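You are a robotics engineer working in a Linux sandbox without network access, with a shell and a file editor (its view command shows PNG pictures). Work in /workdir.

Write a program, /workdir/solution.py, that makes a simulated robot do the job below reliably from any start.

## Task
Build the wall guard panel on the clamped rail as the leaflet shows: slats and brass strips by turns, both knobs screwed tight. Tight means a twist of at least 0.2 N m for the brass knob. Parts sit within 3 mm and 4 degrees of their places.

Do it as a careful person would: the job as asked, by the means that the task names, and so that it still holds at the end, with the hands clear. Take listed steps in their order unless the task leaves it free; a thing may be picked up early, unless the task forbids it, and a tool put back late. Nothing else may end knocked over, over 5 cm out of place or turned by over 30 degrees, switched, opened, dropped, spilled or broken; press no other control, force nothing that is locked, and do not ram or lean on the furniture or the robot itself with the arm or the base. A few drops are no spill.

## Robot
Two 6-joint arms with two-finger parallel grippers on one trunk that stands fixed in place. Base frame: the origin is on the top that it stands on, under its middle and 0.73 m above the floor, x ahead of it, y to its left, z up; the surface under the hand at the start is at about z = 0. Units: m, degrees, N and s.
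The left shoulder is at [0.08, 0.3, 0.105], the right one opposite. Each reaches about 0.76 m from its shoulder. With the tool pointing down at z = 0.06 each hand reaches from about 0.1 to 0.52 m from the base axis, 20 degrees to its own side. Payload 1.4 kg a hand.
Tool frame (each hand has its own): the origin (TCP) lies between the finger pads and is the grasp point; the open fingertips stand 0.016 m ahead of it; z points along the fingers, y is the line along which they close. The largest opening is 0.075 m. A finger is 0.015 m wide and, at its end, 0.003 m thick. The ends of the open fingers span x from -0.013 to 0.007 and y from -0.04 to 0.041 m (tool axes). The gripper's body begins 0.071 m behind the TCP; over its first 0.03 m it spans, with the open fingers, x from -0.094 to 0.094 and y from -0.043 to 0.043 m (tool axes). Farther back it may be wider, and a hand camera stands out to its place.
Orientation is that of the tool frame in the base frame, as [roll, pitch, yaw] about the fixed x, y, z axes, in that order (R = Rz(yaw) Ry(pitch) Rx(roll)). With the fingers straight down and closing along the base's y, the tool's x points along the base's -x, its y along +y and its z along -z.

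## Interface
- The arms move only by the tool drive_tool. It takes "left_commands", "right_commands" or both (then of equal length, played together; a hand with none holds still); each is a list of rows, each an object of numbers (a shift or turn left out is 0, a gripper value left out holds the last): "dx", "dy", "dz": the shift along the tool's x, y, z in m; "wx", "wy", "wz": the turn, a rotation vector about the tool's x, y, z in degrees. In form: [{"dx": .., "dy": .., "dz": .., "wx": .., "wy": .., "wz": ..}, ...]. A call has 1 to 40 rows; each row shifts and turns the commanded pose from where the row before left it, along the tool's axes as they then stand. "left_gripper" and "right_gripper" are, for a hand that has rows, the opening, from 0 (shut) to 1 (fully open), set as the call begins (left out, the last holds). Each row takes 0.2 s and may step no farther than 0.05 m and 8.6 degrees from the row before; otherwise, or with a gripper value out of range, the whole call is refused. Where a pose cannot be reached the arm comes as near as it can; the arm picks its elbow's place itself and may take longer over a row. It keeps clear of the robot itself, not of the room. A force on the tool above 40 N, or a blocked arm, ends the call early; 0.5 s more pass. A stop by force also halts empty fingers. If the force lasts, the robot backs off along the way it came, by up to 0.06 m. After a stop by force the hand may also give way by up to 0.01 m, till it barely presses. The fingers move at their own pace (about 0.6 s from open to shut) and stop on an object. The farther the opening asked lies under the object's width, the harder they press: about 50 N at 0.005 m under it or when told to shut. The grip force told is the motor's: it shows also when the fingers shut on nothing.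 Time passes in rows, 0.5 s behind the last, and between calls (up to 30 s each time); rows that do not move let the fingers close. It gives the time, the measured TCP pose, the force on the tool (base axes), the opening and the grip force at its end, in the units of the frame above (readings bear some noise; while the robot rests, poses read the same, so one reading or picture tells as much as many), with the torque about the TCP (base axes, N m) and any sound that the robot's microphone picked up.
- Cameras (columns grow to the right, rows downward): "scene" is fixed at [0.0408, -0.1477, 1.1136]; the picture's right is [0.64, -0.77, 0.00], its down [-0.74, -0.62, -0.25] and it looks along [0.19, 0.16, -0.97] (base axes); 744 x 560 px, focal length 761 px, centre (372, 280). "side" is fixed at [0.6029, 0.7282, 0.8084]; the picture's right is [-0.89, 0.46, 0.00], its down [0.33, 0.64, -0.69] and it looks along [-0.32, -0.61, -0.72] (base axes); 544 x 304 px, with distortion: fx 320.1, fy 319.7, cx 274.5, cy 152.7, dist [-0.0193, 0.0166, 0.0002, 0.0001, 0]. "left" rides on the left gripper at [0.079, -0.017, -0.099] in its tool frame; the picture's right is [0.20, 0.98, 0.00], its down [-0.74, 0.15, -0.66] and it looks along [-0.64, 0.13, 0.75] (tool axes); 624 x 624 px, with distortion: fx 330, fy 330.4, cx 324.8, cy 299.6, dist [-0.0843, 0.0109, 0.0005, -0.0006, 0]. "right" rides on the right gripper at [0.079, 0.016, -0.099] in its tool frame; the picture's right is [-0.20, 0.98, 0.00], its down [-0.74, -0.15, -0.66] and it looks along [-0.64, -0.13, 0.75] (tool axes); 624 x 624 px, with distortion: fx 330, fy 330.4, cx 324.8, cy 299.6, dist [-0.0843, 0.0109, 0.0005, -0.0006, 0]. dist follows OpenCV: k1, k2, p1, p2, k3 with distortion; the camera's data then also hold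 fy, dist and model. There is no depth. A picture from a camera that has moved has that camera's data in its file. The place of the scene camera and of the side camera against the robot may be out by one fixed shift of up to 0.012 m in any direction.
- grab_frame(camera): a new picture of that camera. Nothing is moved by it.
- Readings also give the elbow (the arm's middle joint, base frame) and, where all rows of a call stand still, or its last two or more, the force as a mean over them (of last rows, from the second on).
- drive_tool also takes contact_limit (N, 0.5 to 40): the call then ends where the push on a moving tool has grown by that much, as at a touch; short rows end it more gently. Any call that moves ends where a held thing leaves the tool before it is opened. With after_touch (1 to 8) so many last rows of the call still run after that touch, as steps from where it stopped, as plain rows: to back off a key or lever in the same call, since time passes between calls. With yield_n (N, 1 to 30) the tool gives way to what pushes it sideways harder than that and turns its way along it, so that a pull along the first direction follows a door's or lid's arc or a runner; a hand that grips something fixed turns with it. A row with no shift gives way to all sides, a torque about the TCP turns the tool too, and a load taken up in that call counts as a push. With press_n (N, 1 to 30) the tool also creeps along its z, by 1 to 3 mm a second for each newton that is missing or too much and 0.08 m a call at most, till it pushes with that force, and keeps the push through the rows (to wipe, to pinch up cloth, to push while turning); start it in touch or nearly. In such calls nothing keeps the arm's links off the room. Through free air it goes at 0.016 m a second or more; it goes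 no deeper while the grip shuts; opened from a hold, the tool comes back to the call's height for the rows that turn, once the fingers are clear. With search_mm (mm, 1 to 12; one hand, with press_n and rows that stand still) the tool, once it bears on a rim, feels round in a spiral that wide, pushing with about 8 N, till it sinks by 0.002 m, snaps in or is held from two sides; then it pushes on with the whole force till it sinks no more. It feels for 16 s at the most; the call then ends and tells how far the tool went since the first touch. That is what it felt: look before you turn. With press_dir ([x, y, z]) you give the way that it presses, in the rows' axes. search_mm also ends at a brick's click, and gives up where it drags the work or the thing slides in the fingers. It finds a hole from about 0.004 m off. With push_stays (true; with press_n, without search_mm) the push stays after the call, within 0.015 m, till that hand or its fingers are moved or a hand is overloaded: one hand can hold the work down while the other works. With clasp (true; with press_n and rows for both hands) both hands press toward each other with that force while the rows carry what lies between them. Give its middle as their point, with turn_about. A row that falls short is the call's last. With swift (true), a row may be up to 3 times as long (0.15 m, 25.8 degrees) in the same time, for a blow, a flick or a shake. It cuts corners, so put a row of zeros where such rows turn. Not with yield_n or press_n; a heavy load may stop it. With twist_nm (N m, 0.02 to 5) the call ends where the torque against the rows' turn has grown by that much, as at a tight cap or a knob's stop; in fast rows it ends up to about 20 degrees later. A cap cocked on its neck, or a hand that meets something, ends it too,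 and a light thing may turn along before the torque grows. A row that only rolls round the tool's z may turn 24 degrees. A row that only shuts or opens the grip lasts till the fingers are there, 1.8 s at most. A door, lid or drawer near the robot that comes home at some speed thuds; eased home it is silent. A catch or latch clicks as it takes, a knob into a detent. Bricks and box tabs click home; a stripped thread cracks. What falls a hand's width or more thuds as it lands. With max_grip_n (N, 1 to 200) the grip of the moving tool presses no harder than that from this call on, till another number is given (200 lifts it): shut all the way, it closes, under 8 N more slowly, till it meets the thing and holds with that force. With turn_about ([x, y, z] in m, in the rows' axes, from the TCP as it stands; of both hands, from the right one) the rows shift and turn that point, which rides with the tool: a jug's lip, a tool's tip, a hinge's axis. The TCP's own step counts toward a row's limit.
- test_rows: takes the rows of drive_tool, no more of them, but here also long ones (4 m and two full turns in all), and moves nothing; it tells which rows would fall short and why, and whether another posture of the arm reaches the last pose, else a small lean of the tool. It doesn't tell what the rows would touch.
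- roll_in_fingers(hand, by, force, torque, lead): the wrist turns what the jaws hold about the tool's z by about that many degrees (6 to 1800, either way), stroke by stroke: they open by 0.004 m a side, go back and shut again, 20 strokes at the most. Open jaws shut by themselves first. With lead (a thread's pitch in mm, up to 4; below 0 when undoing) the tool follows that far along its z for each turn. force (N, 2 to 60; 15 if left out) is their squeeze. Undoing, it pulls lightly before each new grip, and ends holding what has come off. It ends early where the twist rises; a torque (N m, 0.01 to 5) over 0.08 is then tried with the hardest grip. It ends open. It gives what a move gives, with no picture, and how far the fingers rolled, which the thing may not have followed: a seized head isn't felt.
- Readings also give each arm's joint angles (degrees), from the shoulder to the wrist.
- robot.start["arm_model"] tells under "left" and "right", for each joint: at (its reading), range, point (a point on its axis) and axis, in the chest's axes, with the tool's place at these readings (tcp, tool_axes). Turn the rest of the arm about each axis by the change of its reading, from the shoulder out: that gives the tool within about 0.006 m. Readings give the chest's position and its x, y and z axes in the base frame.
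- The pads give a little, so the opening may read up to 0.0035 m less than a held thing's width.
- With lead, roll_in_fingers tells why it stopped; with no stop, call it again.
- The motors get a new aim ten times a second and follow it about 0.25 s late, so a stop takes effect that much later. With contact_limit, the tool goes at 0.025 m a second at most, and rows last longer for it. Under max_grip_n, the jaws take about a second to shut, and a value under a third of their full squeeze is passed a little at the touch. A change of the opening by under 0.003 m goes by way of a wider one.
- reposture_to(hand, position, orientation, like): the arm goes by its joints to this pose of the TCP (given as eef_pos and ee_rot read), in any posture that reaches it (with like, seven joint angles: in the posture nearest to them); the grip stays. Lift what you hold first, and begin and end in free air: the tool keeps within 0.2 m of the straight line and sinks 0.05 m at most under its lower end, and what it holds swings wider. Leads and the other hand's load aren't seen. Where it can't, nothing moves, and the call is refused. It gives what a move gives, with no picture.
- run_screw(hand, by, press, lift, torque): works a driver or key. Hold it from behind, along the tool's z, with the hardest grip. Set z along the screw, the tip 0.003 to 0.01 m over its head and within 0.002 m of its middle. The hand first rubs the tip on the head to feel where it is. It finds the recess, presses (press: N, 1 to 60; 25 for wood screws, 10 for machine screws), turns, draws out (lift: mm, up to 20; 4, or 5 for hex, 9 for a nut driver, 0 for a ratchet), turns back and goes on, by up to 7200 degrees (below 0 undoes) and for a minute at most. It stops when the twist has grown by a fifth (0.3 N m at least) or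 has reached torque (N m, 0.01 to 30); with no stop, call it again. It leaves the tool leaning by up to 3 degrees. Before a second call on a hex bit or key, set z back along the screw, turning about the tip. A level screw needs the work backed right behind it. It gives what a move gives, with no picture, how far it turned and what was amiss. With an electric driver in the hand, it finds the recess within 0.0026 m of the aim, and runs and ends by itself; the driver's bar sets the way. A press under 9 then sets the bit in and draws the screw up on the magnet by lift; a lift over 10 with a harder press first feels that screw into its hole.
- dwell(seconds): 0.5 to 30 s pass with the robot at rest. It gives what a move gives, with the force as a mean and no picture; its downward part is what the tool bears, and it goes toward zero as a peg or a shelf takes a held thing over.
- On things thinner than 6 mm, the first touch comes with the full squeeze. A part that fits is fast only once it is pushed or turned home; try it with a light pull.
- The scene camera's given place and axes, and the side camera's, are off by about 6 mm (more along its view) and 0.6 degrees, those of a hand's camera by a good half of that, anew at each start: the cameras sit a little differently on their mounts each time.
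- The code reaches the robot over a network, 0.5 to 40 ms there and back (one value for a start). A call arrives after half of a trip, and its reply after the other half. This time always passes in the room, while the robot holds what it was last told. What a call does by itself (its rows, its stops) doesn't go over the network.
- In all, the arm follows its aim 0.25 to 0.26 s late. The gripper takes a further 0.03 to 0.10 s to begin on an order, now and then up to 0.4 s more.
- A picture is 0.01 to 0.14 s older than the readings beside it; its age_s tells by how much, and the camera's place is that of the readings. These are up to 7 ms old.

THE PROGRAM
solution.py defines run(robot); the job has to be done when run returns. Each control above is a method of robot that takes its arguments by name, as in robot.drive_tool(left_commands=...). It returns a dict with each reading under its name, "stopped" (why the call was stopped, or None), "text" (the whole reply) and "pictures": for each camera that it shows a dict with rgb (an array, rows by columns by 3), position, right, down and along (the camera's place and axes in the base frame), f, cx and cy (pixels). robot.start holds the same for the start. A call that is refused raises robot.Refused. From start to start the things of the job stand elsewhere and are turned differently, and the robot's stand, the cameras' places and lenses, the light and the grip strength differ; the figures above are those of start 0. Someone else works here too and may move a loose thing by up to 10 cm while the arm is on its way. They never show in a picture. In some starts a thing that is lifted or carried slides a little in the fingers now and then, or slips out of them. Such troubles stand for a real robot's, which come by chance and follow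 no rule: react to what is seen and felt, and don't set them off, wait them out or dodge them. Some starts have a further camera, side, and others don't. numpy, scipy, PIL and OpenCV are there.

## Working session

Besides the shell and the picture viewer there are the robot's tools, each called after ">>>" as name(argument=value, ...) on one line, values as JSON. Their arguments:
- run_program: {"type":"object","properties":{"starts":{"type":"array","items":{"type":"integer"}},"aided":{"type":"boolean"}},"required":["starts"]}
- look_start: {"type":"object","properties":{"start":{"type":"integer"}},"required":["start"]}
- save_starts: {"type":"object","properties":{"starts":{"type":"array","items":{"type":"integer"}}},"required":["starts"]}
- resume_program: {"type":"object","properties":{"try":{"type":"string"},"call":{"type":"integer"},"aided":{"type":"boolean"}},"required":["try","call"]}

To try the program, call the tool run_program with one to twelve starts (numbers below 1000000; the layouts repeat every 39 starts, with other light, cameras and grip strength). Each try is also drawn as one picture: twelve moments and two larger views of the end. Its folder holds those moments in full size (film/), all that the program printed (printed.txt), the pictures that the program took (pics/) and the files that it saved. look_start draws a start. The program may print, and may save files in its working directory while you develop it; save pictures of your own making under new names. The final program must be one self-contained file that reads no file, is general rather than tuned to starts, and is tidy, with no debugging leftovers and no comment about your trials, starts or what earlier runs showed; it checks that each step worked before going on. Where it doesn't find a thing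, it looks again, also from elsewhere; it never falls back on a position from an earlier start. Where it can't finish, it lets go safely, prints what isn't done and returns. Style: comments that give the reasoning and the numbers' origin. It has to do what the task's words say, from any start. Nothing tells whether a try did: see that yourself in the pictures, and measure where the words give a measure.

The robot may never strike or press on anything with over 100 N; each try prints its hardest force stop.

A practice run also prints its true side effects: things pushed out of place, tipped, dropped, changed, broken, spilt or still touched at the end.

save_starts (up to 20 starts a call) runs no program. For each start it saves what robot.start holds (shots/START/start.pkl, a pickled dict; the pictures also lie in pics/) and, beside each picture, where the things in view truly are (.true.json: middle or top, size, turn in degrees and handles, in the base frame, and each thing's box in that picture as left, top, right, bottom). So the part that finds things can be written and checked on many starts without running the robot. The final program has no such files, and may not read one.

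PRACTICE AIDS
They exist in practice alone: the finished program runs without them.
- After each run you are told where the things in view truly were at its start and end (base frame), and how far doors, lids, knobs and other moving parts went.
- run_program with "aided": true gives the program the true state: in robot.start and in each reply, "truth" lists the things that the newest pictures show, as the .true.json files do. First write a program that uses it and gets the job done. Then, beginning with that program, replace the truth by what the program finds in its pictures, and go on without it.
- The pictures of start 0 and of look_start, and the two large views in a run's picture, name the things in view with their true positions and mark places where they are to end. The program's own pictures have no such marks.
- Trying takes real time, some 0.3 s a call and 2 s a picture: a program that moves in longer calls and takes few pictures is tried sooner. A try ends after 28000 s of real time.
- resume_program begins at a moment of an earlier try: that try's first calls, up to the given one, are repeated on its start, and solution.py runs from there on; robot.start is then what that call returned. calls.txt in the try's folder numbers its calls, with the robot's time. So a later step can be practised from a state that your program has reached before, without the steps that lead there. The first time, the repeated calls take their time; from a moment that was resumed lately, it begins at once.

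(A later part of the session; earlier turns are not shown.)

>>> run_program(starts=[125,127,128,129])

```text
start 125: the program ran to its end; ended at 2157 s after 1016 calls; force stops 0; side effects: none; picture: runs/026_start125/film.png
truly, at the start (base frame, m): grooved stile middle [0.51, 0.087, 0.076], turned 16.0 degrees; grooved stile middle [0.525, 0.003, 0.076], turned -161.0 degrees; teak slat middle [0.472, 0.367, 0.009], turned -8.0 degrees; brass strip middle [0.43, -0.191, 0.006], turned 5.0 degrees; teak slat middle [0.402, 0.319, 0.015], turned 1.0 degrees; brass strip middle [0.419, -0.258, 0.012], turned 1.0 degrees; teak slat middle [0.405, 0.265, 0.015], turned 0.0 degrees; brass strip middle [0.405, -0.295, 0.012], turned 0.0 degrees; teak slat middle [0.405, 0.228, 0.015], turned 0.0 degrees; brass strip middle [0.405, -0.332, 0.012], turned 0.0 degrees; teak slat middle [0.4, 0.156, 0.005], turned -5.0 degrees; brass strip middle [0.492, -0.416, 0.006], turned 166.0 degrees; top rail middle [0.189, -0.005, 0.009], turned -74.0 degrees; brass knob middle [0.389, 0.024, 0.01], turned -42.0 degrees; brass knob middle [0.323, 0.03, 0.016], turned -58.0 degrees; plate nut middle [0.425, 0.465, 0.01], turned 90.0 degrees
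truly, at the end (base frame, m): grooved stile middle [0.425, -0.14, 0.1], turned 91.0 degrees; grooved stile middle [0.425, 0.11, 0.1], turned -90.0 degrees; teak slat middle [0.425, -0.016, 0.123], turned -90.0 degrees; brass strip middle [0.425, -0.016, 0.048], turned 90.0 degrees; teak slat middle [0.425, -0.014, 0.033], turned -90.0 degrees; brass strip middle [0.425, -0.016, 0.078], turned 90.0 degrees; teak slat middle [0.425, -0.014, 0.093], turned -90.0 degrees; brass strip middle [0.425, -0.016, 0.138], turned 90.0 degrees; teak slat middle [0.425, -0.014, 0.063], turned -90.0 degrees; brass strip middle [0.424, -0.015, 0.108], turned 90.0 degrees; teak slat middle [0.424, -0.014, 0.153], turned -90.0 degrees; brass strip middle [0.425, -0.016, 0.168], turned -90.0 degrees; top rail middle [0.425, -0.014, 0.184], turned -90.0 degrees; brass knob middle [0.425, 0.113, 0.203], turned -33.0 degrees; brass knob middle [0.425, -0.143, 0.203], turned 2.0 degrees; plate nut middle [0.345, 0.465, 0.01], turned 90.0 degrees
The left hand has tightened a knob to 0.38 N m.
The right hand has tightened a knob to 0.40 N m.
The left hand has tightened a knob to 0.59 N m.
The panel is built, and both knobs are tight.
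END 1016 2157.2 226 262 383 MB

start 127: the program ran to its end; ended at 2404 s after 1119 calls; force stops 0; side effects: none; picture: runs/026_start127/film.png
truly, at the start (base frame, m): grooved stile middle [0.33, 0.067, 0.076], turned -51.0 degrees; grooved stile middle [0.456, -0.048, 0.076], turned -71.0 degrees; teak slat middle [0.351, 0.448, 0.009], turned -16.0 degrees; brass strip middle [0.343, -0.141, 0.006], turned 7.0 degrees; teak slat middle [0.355, 0.352, 0.015], turned 0.0 degrees; brass strip middle [0.377, -0.207, 0.012], turned 0.0 degrees; teak slat middle [0.268, 0.21, 0.009], turned 2.0 degrees; brass strip middle [0.355, -0.245, 0.012], turned 0.0 degrees; teak slat middle [0.337, 0.279, 0.015], turned 0.0 degrees; brass strip middle [0.244, -0.385, 0.006], turned 169.0 degrees; teak slat middle [0.355, 0.241, 0.015], turned 0.0 degrees; brass strip middle [0.355, -0.319, 0.012], turned 0.0 degrees; top rail middle [0.156, 0.017, 0.009], turned -86.0 degrees; brass knob middle [0.25, 0.042, 0.016], turned -19.0 degrees; brass knob middle [0.308, 0.009, 0.01], turned 3.0 degrees; plate nut middle [0.375, 0.515, 0.01], turned 90.0 degrees
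truly, at the end (base frame, m): grooved stile middle [0.375, 0.159, 0.1], turned -90.0 degrees; grooved stile middle [0.375, -0.09, 0.1], turned 90.0 degrees; teak slat middle [0.375, 0.035, 0.153], turned -90.0 degrees; brass strip middle [0.374, 0.034, 0.138], turned -90.0 degrees; teak slat middle [0.375, 0.035, 0.093], turned -90.0 degrees; brass strip middle [0.375, 0.034, 0.048], turned -90.0 degrees; teak slat middle [0.375, 0.034, 0.123], turned -90.0 degrees; brass strip middle [0.375, 0.034, 0.078], turned 90.0 degrees; teak slat middle [0.375, 0.035, 0.033], turned -90.0 degrees; brass strip middle [0.375, 0.035, 0.168], turned 90.0 degrees; teak slat middle [0.375, 0.034, 0.063], turned -90.0 degrees; brass strip middle [0.375, 0.035, 0.108], turned 90.0 degrees; top rail middle [0.375, 0.034, 0.184], turned -90.0 degrees; brass knob middle [0.375, 0.163, 0.203], turned -65.0 degrees; brass knob middle [0.375, -0.093, 0.203], turned 81.0 degrees; plate nut middle [0.295, 0.515, 0.01], turned 90.0 degrees
Setback: the right arm finds no free way
   at 254
Setback: the brass strip is not where it was
   at 310
   STOP 927 stopped in row 19 (left hand): the held thing left the tool; the commanded pose is now the measured one
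The left hand has tightened a knob to 0.42 N m.
   STOP 1070 stopped in row 14 (right hand): the held thing left the tool; the commanded pose is now the measured one
The right hand has tightened a knob to 0.51 N m.
The left hand has tightened a knob to 0.45 N m.
The panel is built, and both knobs are tight.
END 1119 2403.9 294 336 386 MB

start 128: the program ran to its end; ended at 2600 s after 1248 calls; force stops 0; side effects: none; picture: runs/026_start128/film.png
truly, at the start (base frame, m): grooved stile middle [0.454, 0.134, 0.076], turned -110.0 degrees; grooved stile middle [0.425, 0.034, 0.076], turned -140.0 degrees; teak slat middle [0.382, 0.437, 0.009], turned -6.0 degrees; brass strip middle [0.355, -0.171, 0.012], turned 0.0 degrees; teak slat middle [0.355, 0.352, 0.015], turned 0.0 degrees; brass strip middle [0.355, -0.208, 0.012], turned 0.0 degrees; teak slat middle [0.355, 0.315, 0.015], turned 0.0 degrees; brass strip middle [0.355, -0.245, 0.012], turned 0.0 degrees; teak slat middle [0.355, 0.278, 0.015], turned 0.0 degrees; brass strip middle [0.355, -0.282, 0.012], turned 0.0 degrees; teak slat middle [0.342, 0.2, 0.005], turned 8.0 degrees; brass strip middle [0.328, -0.352, 0.006], turned 3.0 degrees; top rail middle [0.111, -0.042, 0.009], turned -93.0 degrees; brass knob middle [0.175, 0.03, 0.01], turned -8.0 degrees; brass knob middle [0.311, 0.049, 0.01], turned -76.0 degrees; plate nut middle [0.375, 0.515, 0.01], turned 90.0 degrees
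truly, at the end (base frame, m): grooved stile middle [0.375, -0.09, 0.1], turned 90.0 degrees; grooved stile middle [0.375, 0.16, 0.1], turned -90.0 degrees; teak slat middle [0.375, 0.034, 0.123], turned -90.0 degrees; brass strip middle [0.376, 0.036, 0.048], turned 90.0 degrees; teak slat middle [0.375, 0.034, 0.093], turned -90.0 degrees; brass strip middle [0.375, 0.035, 0.078], turned 90.0 degrees; teak slat middle [0.375, 0.034, 0.063], turned -90.0 degrees; brass strip middle [0.375, 0.036, 0.138], turned 90.0 degrees; teak slat middle [0.375, 0.034, 0.033], turned -90.0 degrees; brass strip middle [0.375, 0.036, 0.108], turned 90.0 degrees; teak slat middle [0.375, 0.035, 0.153], turned -90.0 degrees; brass strip middle [0.375, 0.036, 0.168], turned 90.0 degrees; top rail middle [0.375, 0.036, 0.184], turned -90.0 degrees; brass knob middle [0.375, -0.093, 0.203], turned 52.0 degrees; brass knob middle [0.375, 0.163, 0.203], turned 87.0 degrees; plate nut middle [0.295, 0.515, 0.01], turned 90.0 degrees
Setback: the slat is not seen where it was put
   at 245
Setback: the brass strip is not where it was
   at 691
Setback: the top rail is not where it was
   at 749
   STOP 1015 stopped in row 12 (right hand): the held thing left the tool; the commanded pose is now the measured one
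   STOP 1019 stopped in row 7 (right hand): the held thing left the tool; the commanded pose is now the measured one
   STOP 1023 stopped in row 6 (right hand): the held thing left the tool; the commanded pose is now the measured one
The right hand has tightened a knob to 0.48 N m.
   STOP 1189 stopped in row 12 (left hand): the held thing left the tool; the commanded pose is now the measured one
The left hand has tightened a knob to 0.39 N m.
The right hand has tightened a knob to 0.44 N m.
The panel is built, and both knobs are tight.
END 1248 2599.9 324 314 333 MB

start 129: the program ran to its end; ended at 1893 s after 766 calls; force stops 0; side effects: none; picture: runs/026_start129/film.png
truly, at the start (base frame, m): grooved stile middle [0.503, -0.005, 0.076], turned 140.0 degrees; grooved stile middle [0.191, -0.13, 0.076], turned 56.0 degrees; teak slat middle [0.356, 0.394, 0.009], turned -17.0 degrees; brass strip middle [0.338, -0.199, 0.006], turned 4.0 degrees; teak slat middle [0.405, 0.302, 0.015], turned 0.0 degrees; brass strip middle [0.405, -0.258, 0.012], turned 0.0 degrees; teak slat middle [0.405, 0.265, 0.015], turned 0.0 degrees; brass strip middle [0.405, -0.295, 0.012], turned 0.0 degrees; teak slat middle [0.339, 0.147, 0.009], turned -4.0 degrees; brass strip middle [0.405, -0.332, 0.012], turned 0.0 degrees; teak slat middle [0.405, 0.191, 0.015], turned 0.0 degrees; brass strip middle [0.339, -0.423, 0.006], turned -12.0 degrees; top rail middle [0.123, 0.001, 0.009], turned 86.0 degrees; brass knob middle [0.315, 0.019, 0.016], turned -125.0 degrees; brass knob middle [0.308, -0.04, 0.016], turned 87.0 degrees; plate nut middle [0.425, 0.465, 0.01], turned 90.0 degrees
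truly, at the end (base frame, m): grooved stile middle [0.425, 0.11, 0.1], turned -91.0 degrees; grooved stile middle [0.425, -0.139, 0.1], turned 90.0 degrees; teak slat middle [0.442, 0.398, 0.009], turned 53.0 degrees; brass strip middle [0.338, -0.199, 0.006], turned 4.0 degrees; teak slat middle [0.524, 0.366, 0.009], turned 85.0 degrees; brass strip middle [0.405, -0.258, 0.012], turned 0.0 degrees; teak slat middle [0.425, -0.014, 0.033], turned -90.0 degrees; brass strip middle [0.405, -0.295, 0.012], turned 0.0 degrees; teak slat middle [0.207, 0.046, 0.009], turned -118.0 degrees; brass strip middle [0.405, -0.332, 0.012], turned 0.0 degrees; teak slat middle [0.262, -0.033, 0.009], turned -88.0 degrees; brass strip middle [0.339, -0.423, 0.006], turned -12.0 degrees; top rail middle [0.139, 0.069, 0.009], turned 80.0 degrees; brass knob middle [0.207, -0.267, 0.01], turned 20.0 degrees; brass knob middle [0.243, 0.211, 0.01], turned 91.0 degrees; plate nut middle [0.345, 0.465, 0.01], turned 90.0 degrees
Setback: the right arm finds no free way
   at 406
Setback: the right arm finds no free way
   at 478
Setback: there is no way to put a brass strip in
   at 553
Setback: there is no way to put a brass strip in
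   at 608
Setback: there is no way to put a brass strip in
   at 660
Setback: there is no way to put a brass strip in
   at 711
Setback: there is no way to put a brass strip in
   at 764
Not done: 4 x slat, 5 x brass strip, 1 x top rail, 2 x knob
END 766 1893.3 298 1132 402 MB
```

```bash
cd /workdir; cut -c1-420 tmp/p1_026.txt; grep -v " down \| entry \| lined \| in  " runs/026_start129/notes.txt | cut -c1-260 | head -120
```

```text
0 [0.38 0.04] l1.1 r1.6 l2.8 r5.2(t10/90 u1 w12 fall18) l3.1 r6.5 l3.1 r5.7 l2.9 r3.6 l2.6 l3.5 r2.8 r2.6 <r128 t50> l2.9 <l120 t40> <r128 t50> t28
1 [ 0.42 -0.02] l1.1 {stile [-214. -306.   76.] l1.9(t65/65 u2 w28)} l1.0 l4.3 r5.8 l4.5 r4.8 l4.5 r5.9 l2.6 r3.9 r3.1 r3.9 r3.7 l2.5 <l124 t50> r3.0 <r116 t40> <l124 t50> t26
2 [ 0.42 -0.02] l1.0 {stile [-184.   68.   76.] r1.9(t60/60 u6 w28)} r1.0 l4.3 r5.8 l4.5 r7.2(t40/40 u62 w10 fall3) l4.5 r5.9 l2.6 r3.9 l2.9 r4.3 r3.7 l2.9 <l124 t50> r3.1 <r116 t40> <l124 t50> t44
3 [ 0.42 -0.02] {brass strip [ -49. -176.    4.] r9.3(t10/10 u73 w12)} l1.1 l1.3 l4.6 r4.8(t0/90 u0 w12 fall18) l4.7 r6.0 l5.1 r6.1(t35/35 u49 w10 fall13) l3.4 r3.9 l3.4 {brass strip [  10. -404.    4.] r6.8(t7/0 u0 w10)} r3.8 r3.6 l2.5 <l124 t50> {knob [ 48. -28.   9.] r6.8(t25/25 u1 w26)} r3.1 <r116 t40> <l124 t50> t67
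4 [ 0.42 -0.02] r2.3 {stile [-281.   65.   28.] r3.6(t35/50 u57 w28)} r1.8 {top rail [-230.  -61.    9.] r3.8(t0/0 u0 w32)} {knob [-67.  70.  10.] r5.4(t30/30 u1 w26)} {knob [-67.  -9.  10.] r5.7(t30/30 u1 w26)} {brass strip [ -21. -207.   11.] r5.0(t4/0 u0 w10)} {brass strip [ -21. -244.   12.] r4.9(t4/0 u0 w10)} {brass strip [ -21. -281.   11.] r4.9(t5/0 u0 w10)} {brass strip [ -21. -318.   11.] r4.9(t4/0 u0 w10)} 
5 [ 0.42 -0.02] r1.2 l1.4 l4.3 r7.2(t40/40 u62 w10 fall3) l4.5 r6.5 l4.5 r6.0(t35/35 u49 w10 fall13) l2.6 r3.9 r2.9 r3.1 r3.7 l2.9 <l124 t50> r3.1 <r116 t40> <l124 t50> t32
6 [ 0.38 -0.02] l3.4 !!no stile is found l3.5 r5.4 l3.6 r5.4 l3.6 r5.6 l2.6 r4.4 l2.2 r5.7 r2.7 l2.7 <l120 t40> r2.9 <r120 t40> <l120 t40> t32
7 [ 0.42 -0.02] {stile [ 48. -69.  31.] l2.0(t37/40 u3 w36)} l1.0 {stile [-203.  206.   77.] l2.5(t20/20 u4 w28)} l1.4 l8.6(t0/90 u24 w18 fall48) {slat [-23. 173.   9.] l4.8(t30/30 u34 w10)} {slat [-19. 206.  15.] l3.6(t1/0 u0 w10)} {knob [-116.  -29.   17.] l5.8(t30/30 u1 w26)} {knob [-119.   16.   17.] l5.7(t30/30 u1 w26)} {slat [-18. 280.  15.] l4.1(t1/0 u0 w10)} {slat [-18. 318.  14.] l3.6(t1/0 u0 w10)} {top rail
8 [ 0.42 -0.02] {knob [-36.  39.  10.] l6.5(t15/15 u1 w26)} r1.3 l2.0 l4.1 r7.2(t40/40 u62 w10 fall3) l4.2 r7.3(t45/45 u62 w10) l4.5 r5.9 l2.6 r3.9 l5.1 r5.5 r3.6 l2.9 <l124 t50> r3.1 <r116 t40> <l124 t50> t61
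9 [0.38 0.04] l1.0 {stile [ 65. 146.  76.] l2.0(t20/20 u11 w36)} r1.0 l3.1 r6.5 l3.1 r6.5 l3.0 r5.7 l2.9 r3.6 l2.6 r4.7 l2.7 r2.9 <r128 t50> l2.9 <l120 t40> <r128 t50> t35
10 [0.38 0.04] r1.6 {stile [ 81. -83.  76.] l2.1(t40/40 u6 w28)} r1.0 l2.8 r6.5 l3.1 r6.5 l3.1 r5.3 l3.0 r4.3 l2.6 r6.7(t40/40 u62 w10 fall3) l2.7 r2.9 <r128 t50> l2.9 <l120 t40> <r128 t50> t37
11 [0.38 0.04] r1.2 {stile [79. 99. 76.] r1.9(t50/50 u3 w28)} r1.0 l3.1 r6.5 l3.1 r6.5 l3.1 r5.7 l3.0 r3.6 l5.2 r3.4 l2.7 r2.9 <r128 t50> l2.9 <l120 t40> <r128 t50> t32
12 [ 0.42 -0.02] {slat [-86. 162.   9.] l4.1(t20/20 u1 w10)} l1.1 {stile [78. 10. 76.] l1.9(t45/45 u3 w28)} l1.0 r3.9 r7.2(t40/40 u62 w10 fall3) l4.2 r7.3(t45/45 u62 w10) l4.5 r6.0(t35/35 u49 w10 fall13) l2.6 r3.9 l2.2 r5.0 r3.7 l2.6 <l124 t50> r3.1 <r116 t40> <l124 t50> t48
13 [ 0.42 -0.02] r1.2 r1.2 l4.3 r5.8 l4.5 r7.2(t40/40 u62 w10 fall3) l4.5 r6.0(t35/35 u49 w10 fall13) l2.6 r3.9 l3.4 r4.3 r3.7 l2.3 <l124 t50> r3.1 <r116 t40> <l124 t50> t21
14 [0.32 0.04] r1.0 r1.0 l2.7 r5.2 l2.7 r5.2 l2.7 r5.2 l2.5 r3.5 l2.4 r3.2 r2.6 l2.9 <l108 t30> r3.0 <r120 t40> <l108 t30> t32
15 [ 0.42 -0.02] l1.0 r1.0 l4.3 r5.3(t0/90 u0 w12 fall24) l4.5 r7.3(t45/45 u62 w10) l4.5 r5.9 l2.6 r3.9 l2.9 r3.1 r3.4 l2.9 <l124 t50> r3.1 <r116 t40> <l124 t50> t32
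16 [ 0.42 -0.02] l1.2 {stile [-208. -277.   76.] l1.9(t60/60 u6 w28)} r1.0 l3.5 r7.3(t45/45 u62 w10) l4.3 r7.3(t45/45 u62 w10) l5.1 r5.9 l2.6 r3.9 l3.2 r4.8 r3.7 l2.9 <l124 t50> r3.1 <r116 t40> <l124 t50> t47
17 [ 0.42 -0.06] {brass strip [ -40. -162.    4.] r9.0(t6/5 u72 w12)} l1.0 {stile [  68. -429.   76.] r1.9(t60/60 u2 w28)} r1.0 {slat [-20. 206.  14.] l5.4(t0/0 u0 w10)} r3.6 l5.3(t0/90 u0 w12 fall24) {slat [-20. 244.  14.] l5.4(t1/0 u0 w10)} r3.5 {brass strip [ -21. -244.   11.] r8.2(t4/0 u0 w10)} r5.6 l5.5(t40/40 u47 w10 fall32) r6.6(t45/45 u40 w10 fall18) l4.1 r4.4 {slat [-112.  337.   14.] l5.2(t3/0 u8 w10)} l3.1
18 [0.38 0.04] r1.6 r2.4 l3.1 r6.0 l3.1 r6.5 l3.1 r5.7 l2.9 r3.6 l4.4 r6.9(t35/35 u51 w10) l2.7 r2.9 <r128 t50> l3.1 <l120 t40> <r128 t50> t34
19 [ 0.32 -0.06] r1.0 l1.2 l3.7 r4.9 l3.7 r4.9 l3.7 r4.5 l3.1 r4.0 l3.3 r4.1 l3.9 l2.4 <l116 t40> r2.9 <r120 t40> <l116 t40> t28
20 [ 0.38 -0.16] r1.0 r1.0 r3.9 r6.1 r3.9 r6.2 r4.7 r6.3 l2.9 {brass strip [  52. -397.    5.] r10.0(t11/10 u17 w10)} r5.0 r3.6 {brass strip [ -29. -185.    5.] r9.6(t7/5 u48 w10)} r4.7 l4.0 r2.7 <r116 t40> r3.1 <r120 t50> <r116 t40> t80
21 [0.42 0.04] l1.0 l1.4 l3.4 {brass strip [ -20. -206.   12.] r9.8(t1/0 u0 w10)} l7.3(t40/40 u62 w10 fall3) l4.4 r8.9(t35/35 u50 w10 fall40) l4.8 r6.1(t35/35 u49 w10 fall13) l3.0 r4.2 l4.3 r7.9(t35/35 u69 w10) l6.0 r2.9 <r120 t50> !!no knob is found <l124 t50> <r120 t50> t135
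22 [ 0.38 -0.02] r1.0 r1.0 l2.9 r5.4 l3.4 r5.4 l3.6 r5.4 l2.6 r3.5 l4.9 r3.3 r2.7 l2.8 <l120 t40> r2.9 <r120 t40> <l120 t40> t26
23 [0.38 0.04] {brass strip [  41. -178.    6.] r5.5(t0/0 u12 w10)} r1.0 l1.2 l2.8 l5.8 l3.1 r6.5 l3.1 r5.4 l2.9 r3.6 l2.6 r7.5(t35/35 u52 w10 fall3) l2.7 l2.7 <l120 t40> r2.9 <r128 t50> <l120 t40> t39
24 [0.32 0.04] {slat [ -1. 169.   4.] l6.7(t0/0 u40 w18)} l1.0 r2.6 l2.8 r5.2 l2.8 r5.2 l3.2 r5.3 l3.6 r3.6 l4.2 r4.3 r2.7 l2.8 <l108 t30> r3.0 <r120 t40> <l108 t30> t32
25 [0.42 0.04] {stile [-284.  -48.   77.] r1.9(t25/25 u4 w36)} r1.0 r1.6 l3.8 l7.0(t40/40 u62 w10 fall3) l5.1 r7.8(t42/45 u62 w10) l5.5(t40/40 u47 w10 fall32) r5.9(t35/35 u49 w10 fall13) l3.7 r4.1 l3.5 r8.1(t30/30 u69 w10) l3.2 r2.5 <r112 t40> l2.6 <l116 t40> <r112 t40> t48
26 [0.38 0.04] l1.0 l1.1 l2.8 r5.7 l3.1 r6.5 l3.2 r5.7 l2.6 r3.9 l3.1 r3.8 l2.7 r2.5 <r128 t50> l2.9 <l120 t40> <r128 t50> t37
27 [0.42 0.04] l1.0 r1.0 l2.9 r8.2(t45/45 u62 w10) l2.9 r8.2(t45/45 u62 w10) l3.7 r5.8 l3.5 r4.9 l4.2 {brass strip [ -99. -405.    6.] r6.5(t0/0 u0 w10)} l3.9 l3.9 l2.6 <l116 t40> r3.0 <r120 t50> <l116 t40> t66
28 [ 0.42 -0.12] r1.0 {stile [ 69. 134.  76.] l2.4(t70/70 u14 w28)} r1.0 r3.6 r6.1 r4.7 r6.1 l6.3(t45/45 u41 w10 fall40) r6.7(t35/35 u57 w10) l3.1 r4.6 l3.4 r4.7 r4.0 r2.6 <r116 t40> l3.3 <l128 t60> <r116 t40> t39
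29 [ 0.42 -0.02] {stile [-297.  156.   76.] r1.9(t50/50 u3 w28)} l1.0 {stile [ -50. -412.   76.] r1.9(t25/25 u11 w36)} r1.0 l4.3 r7.3(t45/45 u62 w10) l4.5 r7.3(t45/45 u62 w10) l4.5 r6.0(t35/35 u49 w10 fall13) l2.6 r3.9 l3.0 r6.5 r3.4 r2.3 <r116 t40> l2.9 <l124 t50> <r116 t40> t70
30 [0.38 0.04] l1.0 r1.6 l3.1 r6.5 l3.1 r6.5 l3.1 r5.4 l3.0 r3.6 l2.8 r3.4 l2.7 r2.9 <r128 t50> l2.9 <l120 t40> <r128 t50> t39
31 [0.42 0.04] l1.0 r1.9 l3.6 r6.7(t45/45 u64 w10 fall3) l3.7 r8.2(t45/45 u62 w10) l3.7 r5.9(t35/35 u49 w10 fall13) l2.6 l4.7 l3.5 {brass strip [-105. -390.    6.] r6.9(t0/0 u6 w10)} l3.9 r4.1 r2.3 <r120 t50> l3.1 <l116 t40> <r120 t50> t66
32 [0.42 0.04] {knob [47. 87. 12.] l5.8(t10/20 u1 w26)} r1.0 {stile [ 66. -96.  76.] r3.9(t35/35 u50 w28)} l1.0 l3.6 r6.5(t0/90 u18 w12 fall18) l3.7 r8.2(t45/45 u62 w10) l3.7 r5.9(t35/35 u49 w10 fall13) l2.6 r4.9 l3.0 r4.3 l3.9 r3.0 <r120 t50> l3.1 <l116 t40> <r120 t50> t97
33 [ 0.42 -0.02] {brass strip [   2. -177.    5.] r6.1(t4/0 u18 w10)} r1.4 r1.0 l4.7 r6.0 l4.7 r7.2(t40/40 u62 w10 fall3) l4.8 r5.9 l2.7 r3.9 l3.3 r5.2 r6.2 l2.6 <l124 t50> r3.1 <r116 t40> <l124 t50> t50
34 [ 0.42 -0.02] l1.6 l1.8 l4.3 r7.2(t40/40 u62 w10 fall3) l4.5 r7.3(t45/45 u62 w10) l4.5 r5.9 l2.6 r3.9 r3.5 r5.0 r3.7 l2.3 <l124 t50> r3.1 <r116 t40> <l124 t50> t26
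35 [ 0.42 -0.02] l1.0 {stile [ 84. 158.  76.] l1.9(t60/60 u2 w28)} r1.0 l4.3 r5.8 l4.5 r7.2(t40/40 u62 w10 fall3) l4.5 r5.9 l2.6 r3.9 l2.2 r4.6 r3.4 l2.9 <l124 t50> r3.1 <r116 t40> <l124 t50> t43
36 [0.38 0.04] l1.0 l1.0 l3.1 r7.0(t40/40 u62 w10 fall3) l3.1 r7.4(t35/35 u55 w10) l3.1 r5.8(t30/30 u43 w10 fall13) l2.8 r3.8 l3.2 {brass strip [  42. -408.    5.] r6.2(t5/0 u0 w10)} l3.3 l2.8 l2.8 <l120 t40> r3.2 <r112 t40> <l120 t40> t68
37 [ 0.42 -0.02] r1.0 {stile [-248.   27.   76.] l1.9(t50/50 u5 w28)} l1.0 l4.3 r7.3(t45/45 u62 w10) l4.5 r5.9 l4.5 r5.9 l2.6 r3.9 l4.6 r6.0 r3.7 l2.7 <l124 t50> r3.1 <r116 t40> <l124 t50> t46
  78  172s rail  0.86 0.86/17257 e0.92/4098
  78  172s found 15 ('top rail', [123.0, 0.0, 9.0], [0.94, 0.45], '0.45/1181 e0.66/103') ('stile', [505.0, -4.0, 75.0], [0.61, 0.63, 0.67, 0.59, 0.97, 0.97, 0.59, 0.71, 0.69, 0.59, 0.82, 0.82], '0.82/1310 e0.75/345') ('stile', [192.0, -131.0, 76.0], [0.53, 0.5
SNAP 78
  82  213s take  stile [-235. -116.   76.] l1.1(t70/70 u1 w28 fall0) 0.94/375 e1.00/24 [ 0.   0.  -0.3 -0.  -0.2 -0.4] l1.5
  85  219s grip  l w27.7 g57 F[0.1 0.1 0.8] T[-2 -3  0]
  91  227s load  l w27.7 g56 F[ 0.8 -1.9  0.3] T[5 0 0] 0.89/704 e0.65/34 [-0.2  0.1  0.2  0.9 -0.5  1.2] l0.5 r0.2 s2.6
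  97  234s load  l w27.7 g57 F[-0.8 -0.1 -0.4] T[ 2 -2  1] 0.91/692 e0.69/34 [ 0.   0.   0.2 -0.9 -1.8 -0.6] l1.7 r0.3 s1.9
 105  243s load  l w27.7 g57 F[ 1.6 -1.1  0.1] T[-7 -1  1] 0.92/768 e0.92/128 [ 0.  -0.1  0.1  0.1  0.4 -1.1] l1.8 r0.5 s1.9
 117  268s wide  0.83 0.93 0.93/330 e0.90/35 [0.  0.1 2.1 0.6 1.4 1. ]
 117  268s seat  l w38.0 g0 F[-0.8  0.   0.7] T[-1  1  2] 0.93/330 e0.90/35 [0.  0.1 2.1 0.6 1.4 1. ] l0.6 r0.3
SNAP 117
SNAP 117
 122  300s take  stile [78. 10. 75.] l1.9(t45/45 u3 w28 fall0) 0.93/344 e0.99/16 [ 0.  -0.  -0.1 -0.1 -0.6 -0.2] l0.6
 127  309s grip  l w27.7 g57 F[ 1.2 -0.4  0. ] T[-3  0 -5]
 135  321s wide  0.84 0.84 0.84/595 e0.76/17 [ 0.2  0.1 -0.4  0.6  0.6 -0.7]
 135  321s wide  0.84 0.84 0.84/593 e0.76/17 [ 0.2  0.1 -0.5  0.6  0.6 -0.7]
 135  321s load  l w27.7 g57 F[ 1.6  2.3 -2.2] T[-1  6 -3] 0.84/593 e0.76/17 [ 0.2  0.1 -0.4  0.6  0.6 -0.7] l2.1 r0.8 s1.6
 138  330s set   [-0.1 -0.2  0.3  0.1 -0.7  0. ] l w27.7 g57 F[ 1.5 -0.4  0.9] T[-2  6  0]
 142  336s seat  l w37.7 g0 F[ 0.5  1.7 -0.1] T[0 2 9] 0.91/551 e1.00/64 [-0.   0.2  0.4  0.4 -0.6 -0. ] l1.3 r0.8
SNAP 142
 148  358s take  stile [-196.  -82.   76.] l1.0(t60/60 u2 w36 fall0) 0.95/206 e1.00/38 [ 0.  -0.  -0.1  0.  -0.4 -0.1] l0.8
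 151  365s grip  l w35.4 g57 F[-1.1  0.5  0.3] T[ 1  2 -3]
 157  374s wide  0.82 0.82 0.82/445 e0.64/58 [-0.2  0.  -0.4  0.3  0.   0.6]
 157  374s wide  0.82 0.58 0.58/559 e0.68/90 [-2.7  8.2 -5.8  8.2  1.2 -0.7]
 157  374s load  l w35.4 g57 F[ 0.  -0.4 -1.3] T[ 3  0 -2] 0.58/559 e0.68/90 [-0.1  0.  -0.1  0.2  0.   0.6] l0.7 r0.9 s2.2
 166  386s load  l w35.4 g57 F[ 0.   0.5 -1.5] T[ 0  1 -3] 0.86/419 e0.57/56 [ 0.  -0.1  0.2 -0.   0.5  0.2] l0.4 r0.8 s1.8
 171  391s load  l w35.4 g57 F[ 1.   0.5 -0.6] T[ 0  1 -3] 0.85/435 e0.62/56 [-0.  -0.  -0.  -0.1 -0.3  0.1] l0.5 r0.7 s1.8
 177  398s load  l w35.9 g8 F[-1.2 -0.3  1.9] T[6 9 3] 0.86/473 e0.64/58 [ 0.6  2.6 -0.1 -0.4 -0.3  0.3] l0.8 r0.8 s1.8
 189  421s wide  0.84 0.85 0.85/315 e0.75/47 [  0.6   1.2  -0.4  -1.5  -0.  -14.5]
 189  421s wide  0.84 0.84 0.84/367 e0.82/51 [  0.5   1.7  -3.1  -1.   -0.4 -14.4]
 189  421s load  l w35.9 g9 F[-5.4  0.1  3.3] T[ 5  3 15] 0.84/367 e0.82/51 [ 0.5  1.1 -0.1 -1.5 -0.   0.9] l0.6 r0.7 s0.9
 194  430s seat  l w45.9 g0 F[ 0.6 -1.   0.9] T[ 1  1 -4] 0.95/359 e0.98/49 [ 0.1  0.2 -0.4 -0.1 -0.1  0.4] l1.1 r0.7
SNAP 194
SNAP 194
 201  453s take  slat [-21. 280.  15.] l4.7(t45/45 u62 w10 fall0) 0.91/114 e0.00/0 [-0.2  0.2 -0.1 -0.1 -0.4  0.4] l0.7
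 207  464s grip  l w9.0 g57 F[ 0.3  0.  -0.7] T[ 2 -3  0]
 214  474s load  l w9.0 g57 F[-1.3  0.7 -0.1] T[0 2 1] 0.90/216 e1.00/17 [-0.2 -0.2  0.2  0.2 -1.5 -0.9] l0.3 r1.2 s1.7
 220  481s load  l w9.0 g57 F[ 0.  -0.2 -1.1] T[-4 -1  4] 0.94/222 e1.00/17 [ 0.1 -0.7  0.  -1.3 -1.5 -0.1] l1.3 r1.2 s1.7
 228  492s load  l w9.0 g57 F[-0.4  0.6 -0.8] T[-7  3  2] 0.92/203 e0.96/13 [-0.2 -0.5  0.   0.8  1.   0.6] l0.2 r1.1 s1.6
 238  514s seat  l w20.0 g0 F[-0.9  0.1 -1. ] T[ 2 -1  0] 0.92/213 e0.22/5 [-0.  -0.8 -0.2  0.7  0.2 -0.4] l0.7 r1.1
SNAP 238
SNAP 238
 243  557s take  slat [-87. 162.   9.] l4.1(t20/20 u1 w10 fall0) 0.94/181 e1.00/3 [ 0.   0.1 -0.  -0.1 -0.1  0.2] l0.6
 247  564s grip  l w8.8 g57 F[ 1.2 -0.6  0.2] T[-3 -7  1]
 255  577s load  l w8.8 g57 F[1.  0.1 0.8] T[1 0 1] 0.96/284 e1.00/9 [ 0.7 -0.8  0.3  0.3  0.4  0.3] l0.7 r0.3 s1.2
 257  583s set   [ 0.  -0.1 -0.1 -0.  -0.6  1.8] l w8.8 g57 F[-0.6 -0.3  1.6] T[19 -7  2]
 261  587s seat  l w19.9 g0 F[-0.5 -0.6 -1.2] T[ 2 -2  2] 0.96/253 e0.68/4 [ 0.2 -0.3 -0.5 -1.1  0.   0.9] l1.3 r0.2
SNAP 261
 266  633s take  slat [-20. 206.  14.] l3.6(t1/0 u0 w10 fall0) 0.95/201 e1.00/3 [ 0.   0.  -0.   0.1 -0.6  0.1] l0.9
 272  644s grip  l w9.0 g57 F[0.5 0.2 0.7] T[ 3 -1  3]
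 279  656s load  l w9.0 g57 F[-0.1  0.  -1.1] T[-3  0 -5] 0.95/207 e0.72/4 [2.5 0.1 0.6 0.7 2.9 1.3] l0.5 r0.2 s1.4
 284  667s set   [ 0.3  0.  -0.1 -0.5  1.4  4.2] l w8.8 g57 F[-0.4 -1.1  1.8] T[27  3  1]
 288  671s seat  l w19.9 g0 F[-0.9  0.   0. ] T[-2 -4 -3] 0.95/238 e0.77/6 [ 0.9 -0.3 -0.7 -2.  -1.3  0.2] l1.3 r0.2
SNAP 288
 294  724s take  knob [-111.   34.   16.] r5.6(t30/30 u1 w26 fall0) 0.91/143 e0.00/0 [ 0.  -0.  -0.  -0.2 -0.1  0.1] r1.6
 297  730s grip  r w25.7 g57 F[0.1 0.9 0.8] T[ 2  5 -3]
 304  751s load  r w25.7 g57 F[-0.2  1.1 -0.3] T[ 2 -3 -2] 0.89/192 e0.00/0 [-0.8 -0.4 -0.   0.9 -1.  -0.2] r0.4 l1.1 s0.7
 306  756s set   [-0.2 -0.1  0.   0.4 -0.7  0.9] r w25.7 g57 F[ 1.1 -0.2  1.3] T[-3 -1  0]
 310  760s seat  r w35.7 g0 F[ 0.5  0.9 -0.2] T[-2  1  2] 0.94/214 e0.00/0 [-0.3 -0.9  1.   1.5 -0.9  0.4] r0.5 l1.2
SNAP 310
 316  806s take  knob [-117.  -25.   16.] l5.4(t30/30 u1 w26 fall0) 0.93/139 e0.00/0 [-0.  -0.  -0.  -0.4  0.1  0. ] l2.1
 319  813s grip  l w25.7 g56 F[-0.1  0.   0.9] T[-4  2  0]
 324  819s load  l w25.7 g57 F[-0.1 -0.4 -0.9] T[-2  2  0] 0.92/134 e0.00/0 [-0.2  0.2 -0.   1.4  0.5  0.6] l0.8 r0.8 s1.2
 327  826s set   [-0.2  0.  -0.2  0.  -1.   0.7] l w25.7 g57 F[ 0.1 -0.6  1.5] T[-2  2  4]
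 331  830s seat  l w35.7 g0 F[ 1.3 -0.2  0. ] T[-1 -4 -3] 0.90/169 e0.00/0 [-1.1  0.8 -0.3 -0.4 -0.3  1.3] l0.7 r0.9
SNAP 331
 337  879s take  top rail [-302.   15.   10.] r3.8(t0/0 u0 w32 fall0) 0.96/242 e1.00/34 [-0.1 -0.  -0.1  0.5  0.3  0.3] r1.6
 341  887s grip  r w31.3 g57 F[-0.6  0.5  1.2] T[ 0 -4  3]
 346  892s wide  0.83 0.83 0.83/260 e0.67/66 [-0.2  0.2  0.1  0.5  1.6  0.6]
 346  892s wide  0.83 0.82 0.82/247 e0.64/67 [0.  2.  0.1 0.2 1.6 0.9]
 346  892s load  r w31.3 g56 F[-0.7 -3.1 -2. ] T[1 0 0] 0.82/247 e0.64/67 [-0.2 -0.   0.1  0.5  1.6  0.6] r0.4 l2.4 s1.1
 348  898s set   [ 0.2 -0.1  0.1  0.6 -0.1  2.7] r w31.3 g57 F[ 0.8 -0.5 -0.1] T[-9  3 -3]
 352  902s seat  r w42.3 g0 F[-0.1  0.  -0.8] T[2 1 0] 0.96/308 e1.00/34 [-0.3  0.  -0.   1.7 -0.5  1.2] r0.6 l2.4
SNAP 352
 405 1000s again | 0.92/1702 e0.93/316 0.98/1092 e0.96/60 0.99/1265 e0.94/82 0.98/1387 e0.96/97 0.94/1317 e1.00/78 0.89/1086 e0.98/57 0.98/1230 e0.98/65 0.96/1241 e0.97/73 0.96/1242 e0.94/82 0.94/1205 e0.99/65 0.91/636 e0.00/0 0.88/601 e0.00/0
 405 1000s found 15 0
SNAP 405
Setback: the right arm finds no free way
   at 406
 457 1117s again | 0.93/1694 e0.95/309 0.98/1082 e0.96/60 0.99/1268 e0.94/82 0.98/1368 e0.96/98 0.96/1320 e1.00/75 0.89/1076 e0.98/56 0.97/1223 e0.99/65 0.96/1182 e0.99/68 0.96/1237 e0.95/79 0.94/1209 e0.99/64 0.91/633 e0.00/0 0.88/614 e0.00/0
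 457 1117s found 15 0
SNAP 457
 461 1158s take  slat [-22. 317.  15.] l5.0(t45/45 u2 w10 fall0) 0.94/202 e1.00/44 [-0.1  0.2  0.1 -1.  -0.4  0.4] l1.2
 466 1167s grip  l w9.0 g57 F[-0.5  0.3  0.3] T[ 0 -1  0]
 471 1174s wide  0.81 0.81 0.81/362 e0.71/97 [0.3 1.1 0.  0.3 2.3 0.3]
 471 1174s wide  0.81 0.80 0.80/362 e0.71/97 [0.3 1.1 0.  0.3 2.2 0.3]
 471 1174s load  l w9.0 g57 F[-3.3  0.1 -1.2] T[-4  2 -1] 0.80/362 e0.71/97 [0.3 1.1 0.  0.2 2.2 0.3] l1.4 r1.5 s0.5
 473 1181s set   [-0.1 -0.1 -0.1  0.7 -1.   3.4] l w9.0 g57 F[ 0.5 -0.2 -0.4] T[ 1  2 -4]
 477 1185s seat  l w20.0 g0 F[-1.4  0.3 -0.2] T[-2  5 -1] 0.96/215 e1.00/19 [-0.2  0.4 -0.2  0.2 -1.8 -0.2] l1.0 r1.5
SNAP 477
Setback: the right arm finds no free way
   at 478
 531 1312s again | 0.93/1723 e0.94/308 0.98/1119 e0.96/60 0.99/1267 e0.95/83 0.97/1394 e0.95/98 0.98/1223 e0.94/90 0.89/1064 e0.97/58 0.98/1218 e0.98/65 0.96/1182 e0.98/68 0.96/1241 e0.93/78 0.94/1173 e0.99/62 0.90/626 e0.00/0 0.87/611 e0.00/0
 531 1312s found 15 0
SNAP 531
 536 1355s take  slat [-71. 409.   9.] l5.7(t35/35 u2 w10 fall0) 0.88/185 e1.00/1 [ 0.1  0.1 -0.1 -0.8 -0.1  0.3] l0.4
 542 1365s grip  l w9.0 g57 F[1.2 0.2 0.2] T[-1 -2 -2]
 547 1371s load  l w9.0 g57 F[-0.7  0.  -0.9] T[-1  3  2] 0.93/297 e0.71/21 [ 0.1  1.   0.6 -1.   0.7  0.2] l1.2 r1.5 s0.6
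 549 1376s set   [ 0.   0.2  0.2 -0.4  0.   1.6] l w9.0 g57 F[-1.4 -0.1  0.4] T[-3  1  2]
 553 1381s seat  l w20.0 g0 F[0.2 0.1 0.4] T[1 2 0] 0.95/224 e0.84/10 [-0.   0.3 -0.  -0.8 -1.4  0.2] l1.2 r1.8
SNAP 553
Setback: there is no way to put a brass strip in
   at 553
 608 1510s again | 0.93/1715 e0.95/307 0.98/939 e0.99/73 0.99/1262 e0.95/85 0.97/1369 e0.97/98 0.99/1217 e0.94/86 0.88/1068 e0.97/57 0.97/1221 e0.99/65 0.96/1182 e1.00/69 0.96/1239 e0.96/77 0.94/1169 e0.99/61 0.90/631 e0.00/0 0.87/611 e0.00/0
 608 1510s found 15 0
SNAP 608
Setback: there is no way to put a brass strip in
   at 608
 660 1627s again | 0.92/1717 e0.93/311 0.97/936 e0.98/73 0.99/1268 e0.96/83 0.98/1385 e0.95/99 0.99/1223 e0.95/87 0.90/1094 e0.97/58 0.97/1224 e0.99/65 0.96/1190 e0.97/72 0.96/1241 e0.95/82 0.94/1160 e0.99/61 0.91/635 e0.00/0 0.87/603 e0.00/0
 660 1627s found 15 0
SNAP 660
Setback: there is no way to put a brass strip in
   at 660
 711 1743s again | 0.93/1704 e0.95/305 0.97/939 e0.98/73 0.99/1266 e0.97/83 0.98/1369 e0.95/97 0.99/1218 e0.95/86 0.89/1056 e0.97/57 0.97/1225 e0.98/65 0.96/1185 e0.99/67 0.96/1244 e0.93/79 0.95/1168 e0.99/61 0.91/626 e0.00/0 0.88/610 e0.00/0
 711 1743s found 15 0
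SNAP 711
Setback: there is no way to put a brass strip in
   at 711
 764 1861s again | 0.93/1697 e0.95/307 0.97/937 e0.99/73 0.99/1261 e0.94/82 0.98/1354 e0.96/97 0.98/1222 e0.94/87 0.88/1050 e0.97/57 0.97/1222 e1.00/65 0.96/1181 e0.99/66 0.96/1239 e0.94/78 0.95/1183 e0.99/62 0.89/624 e0.00/0 0.86/620 e0.00/0
 764 1861s found 15 0
```

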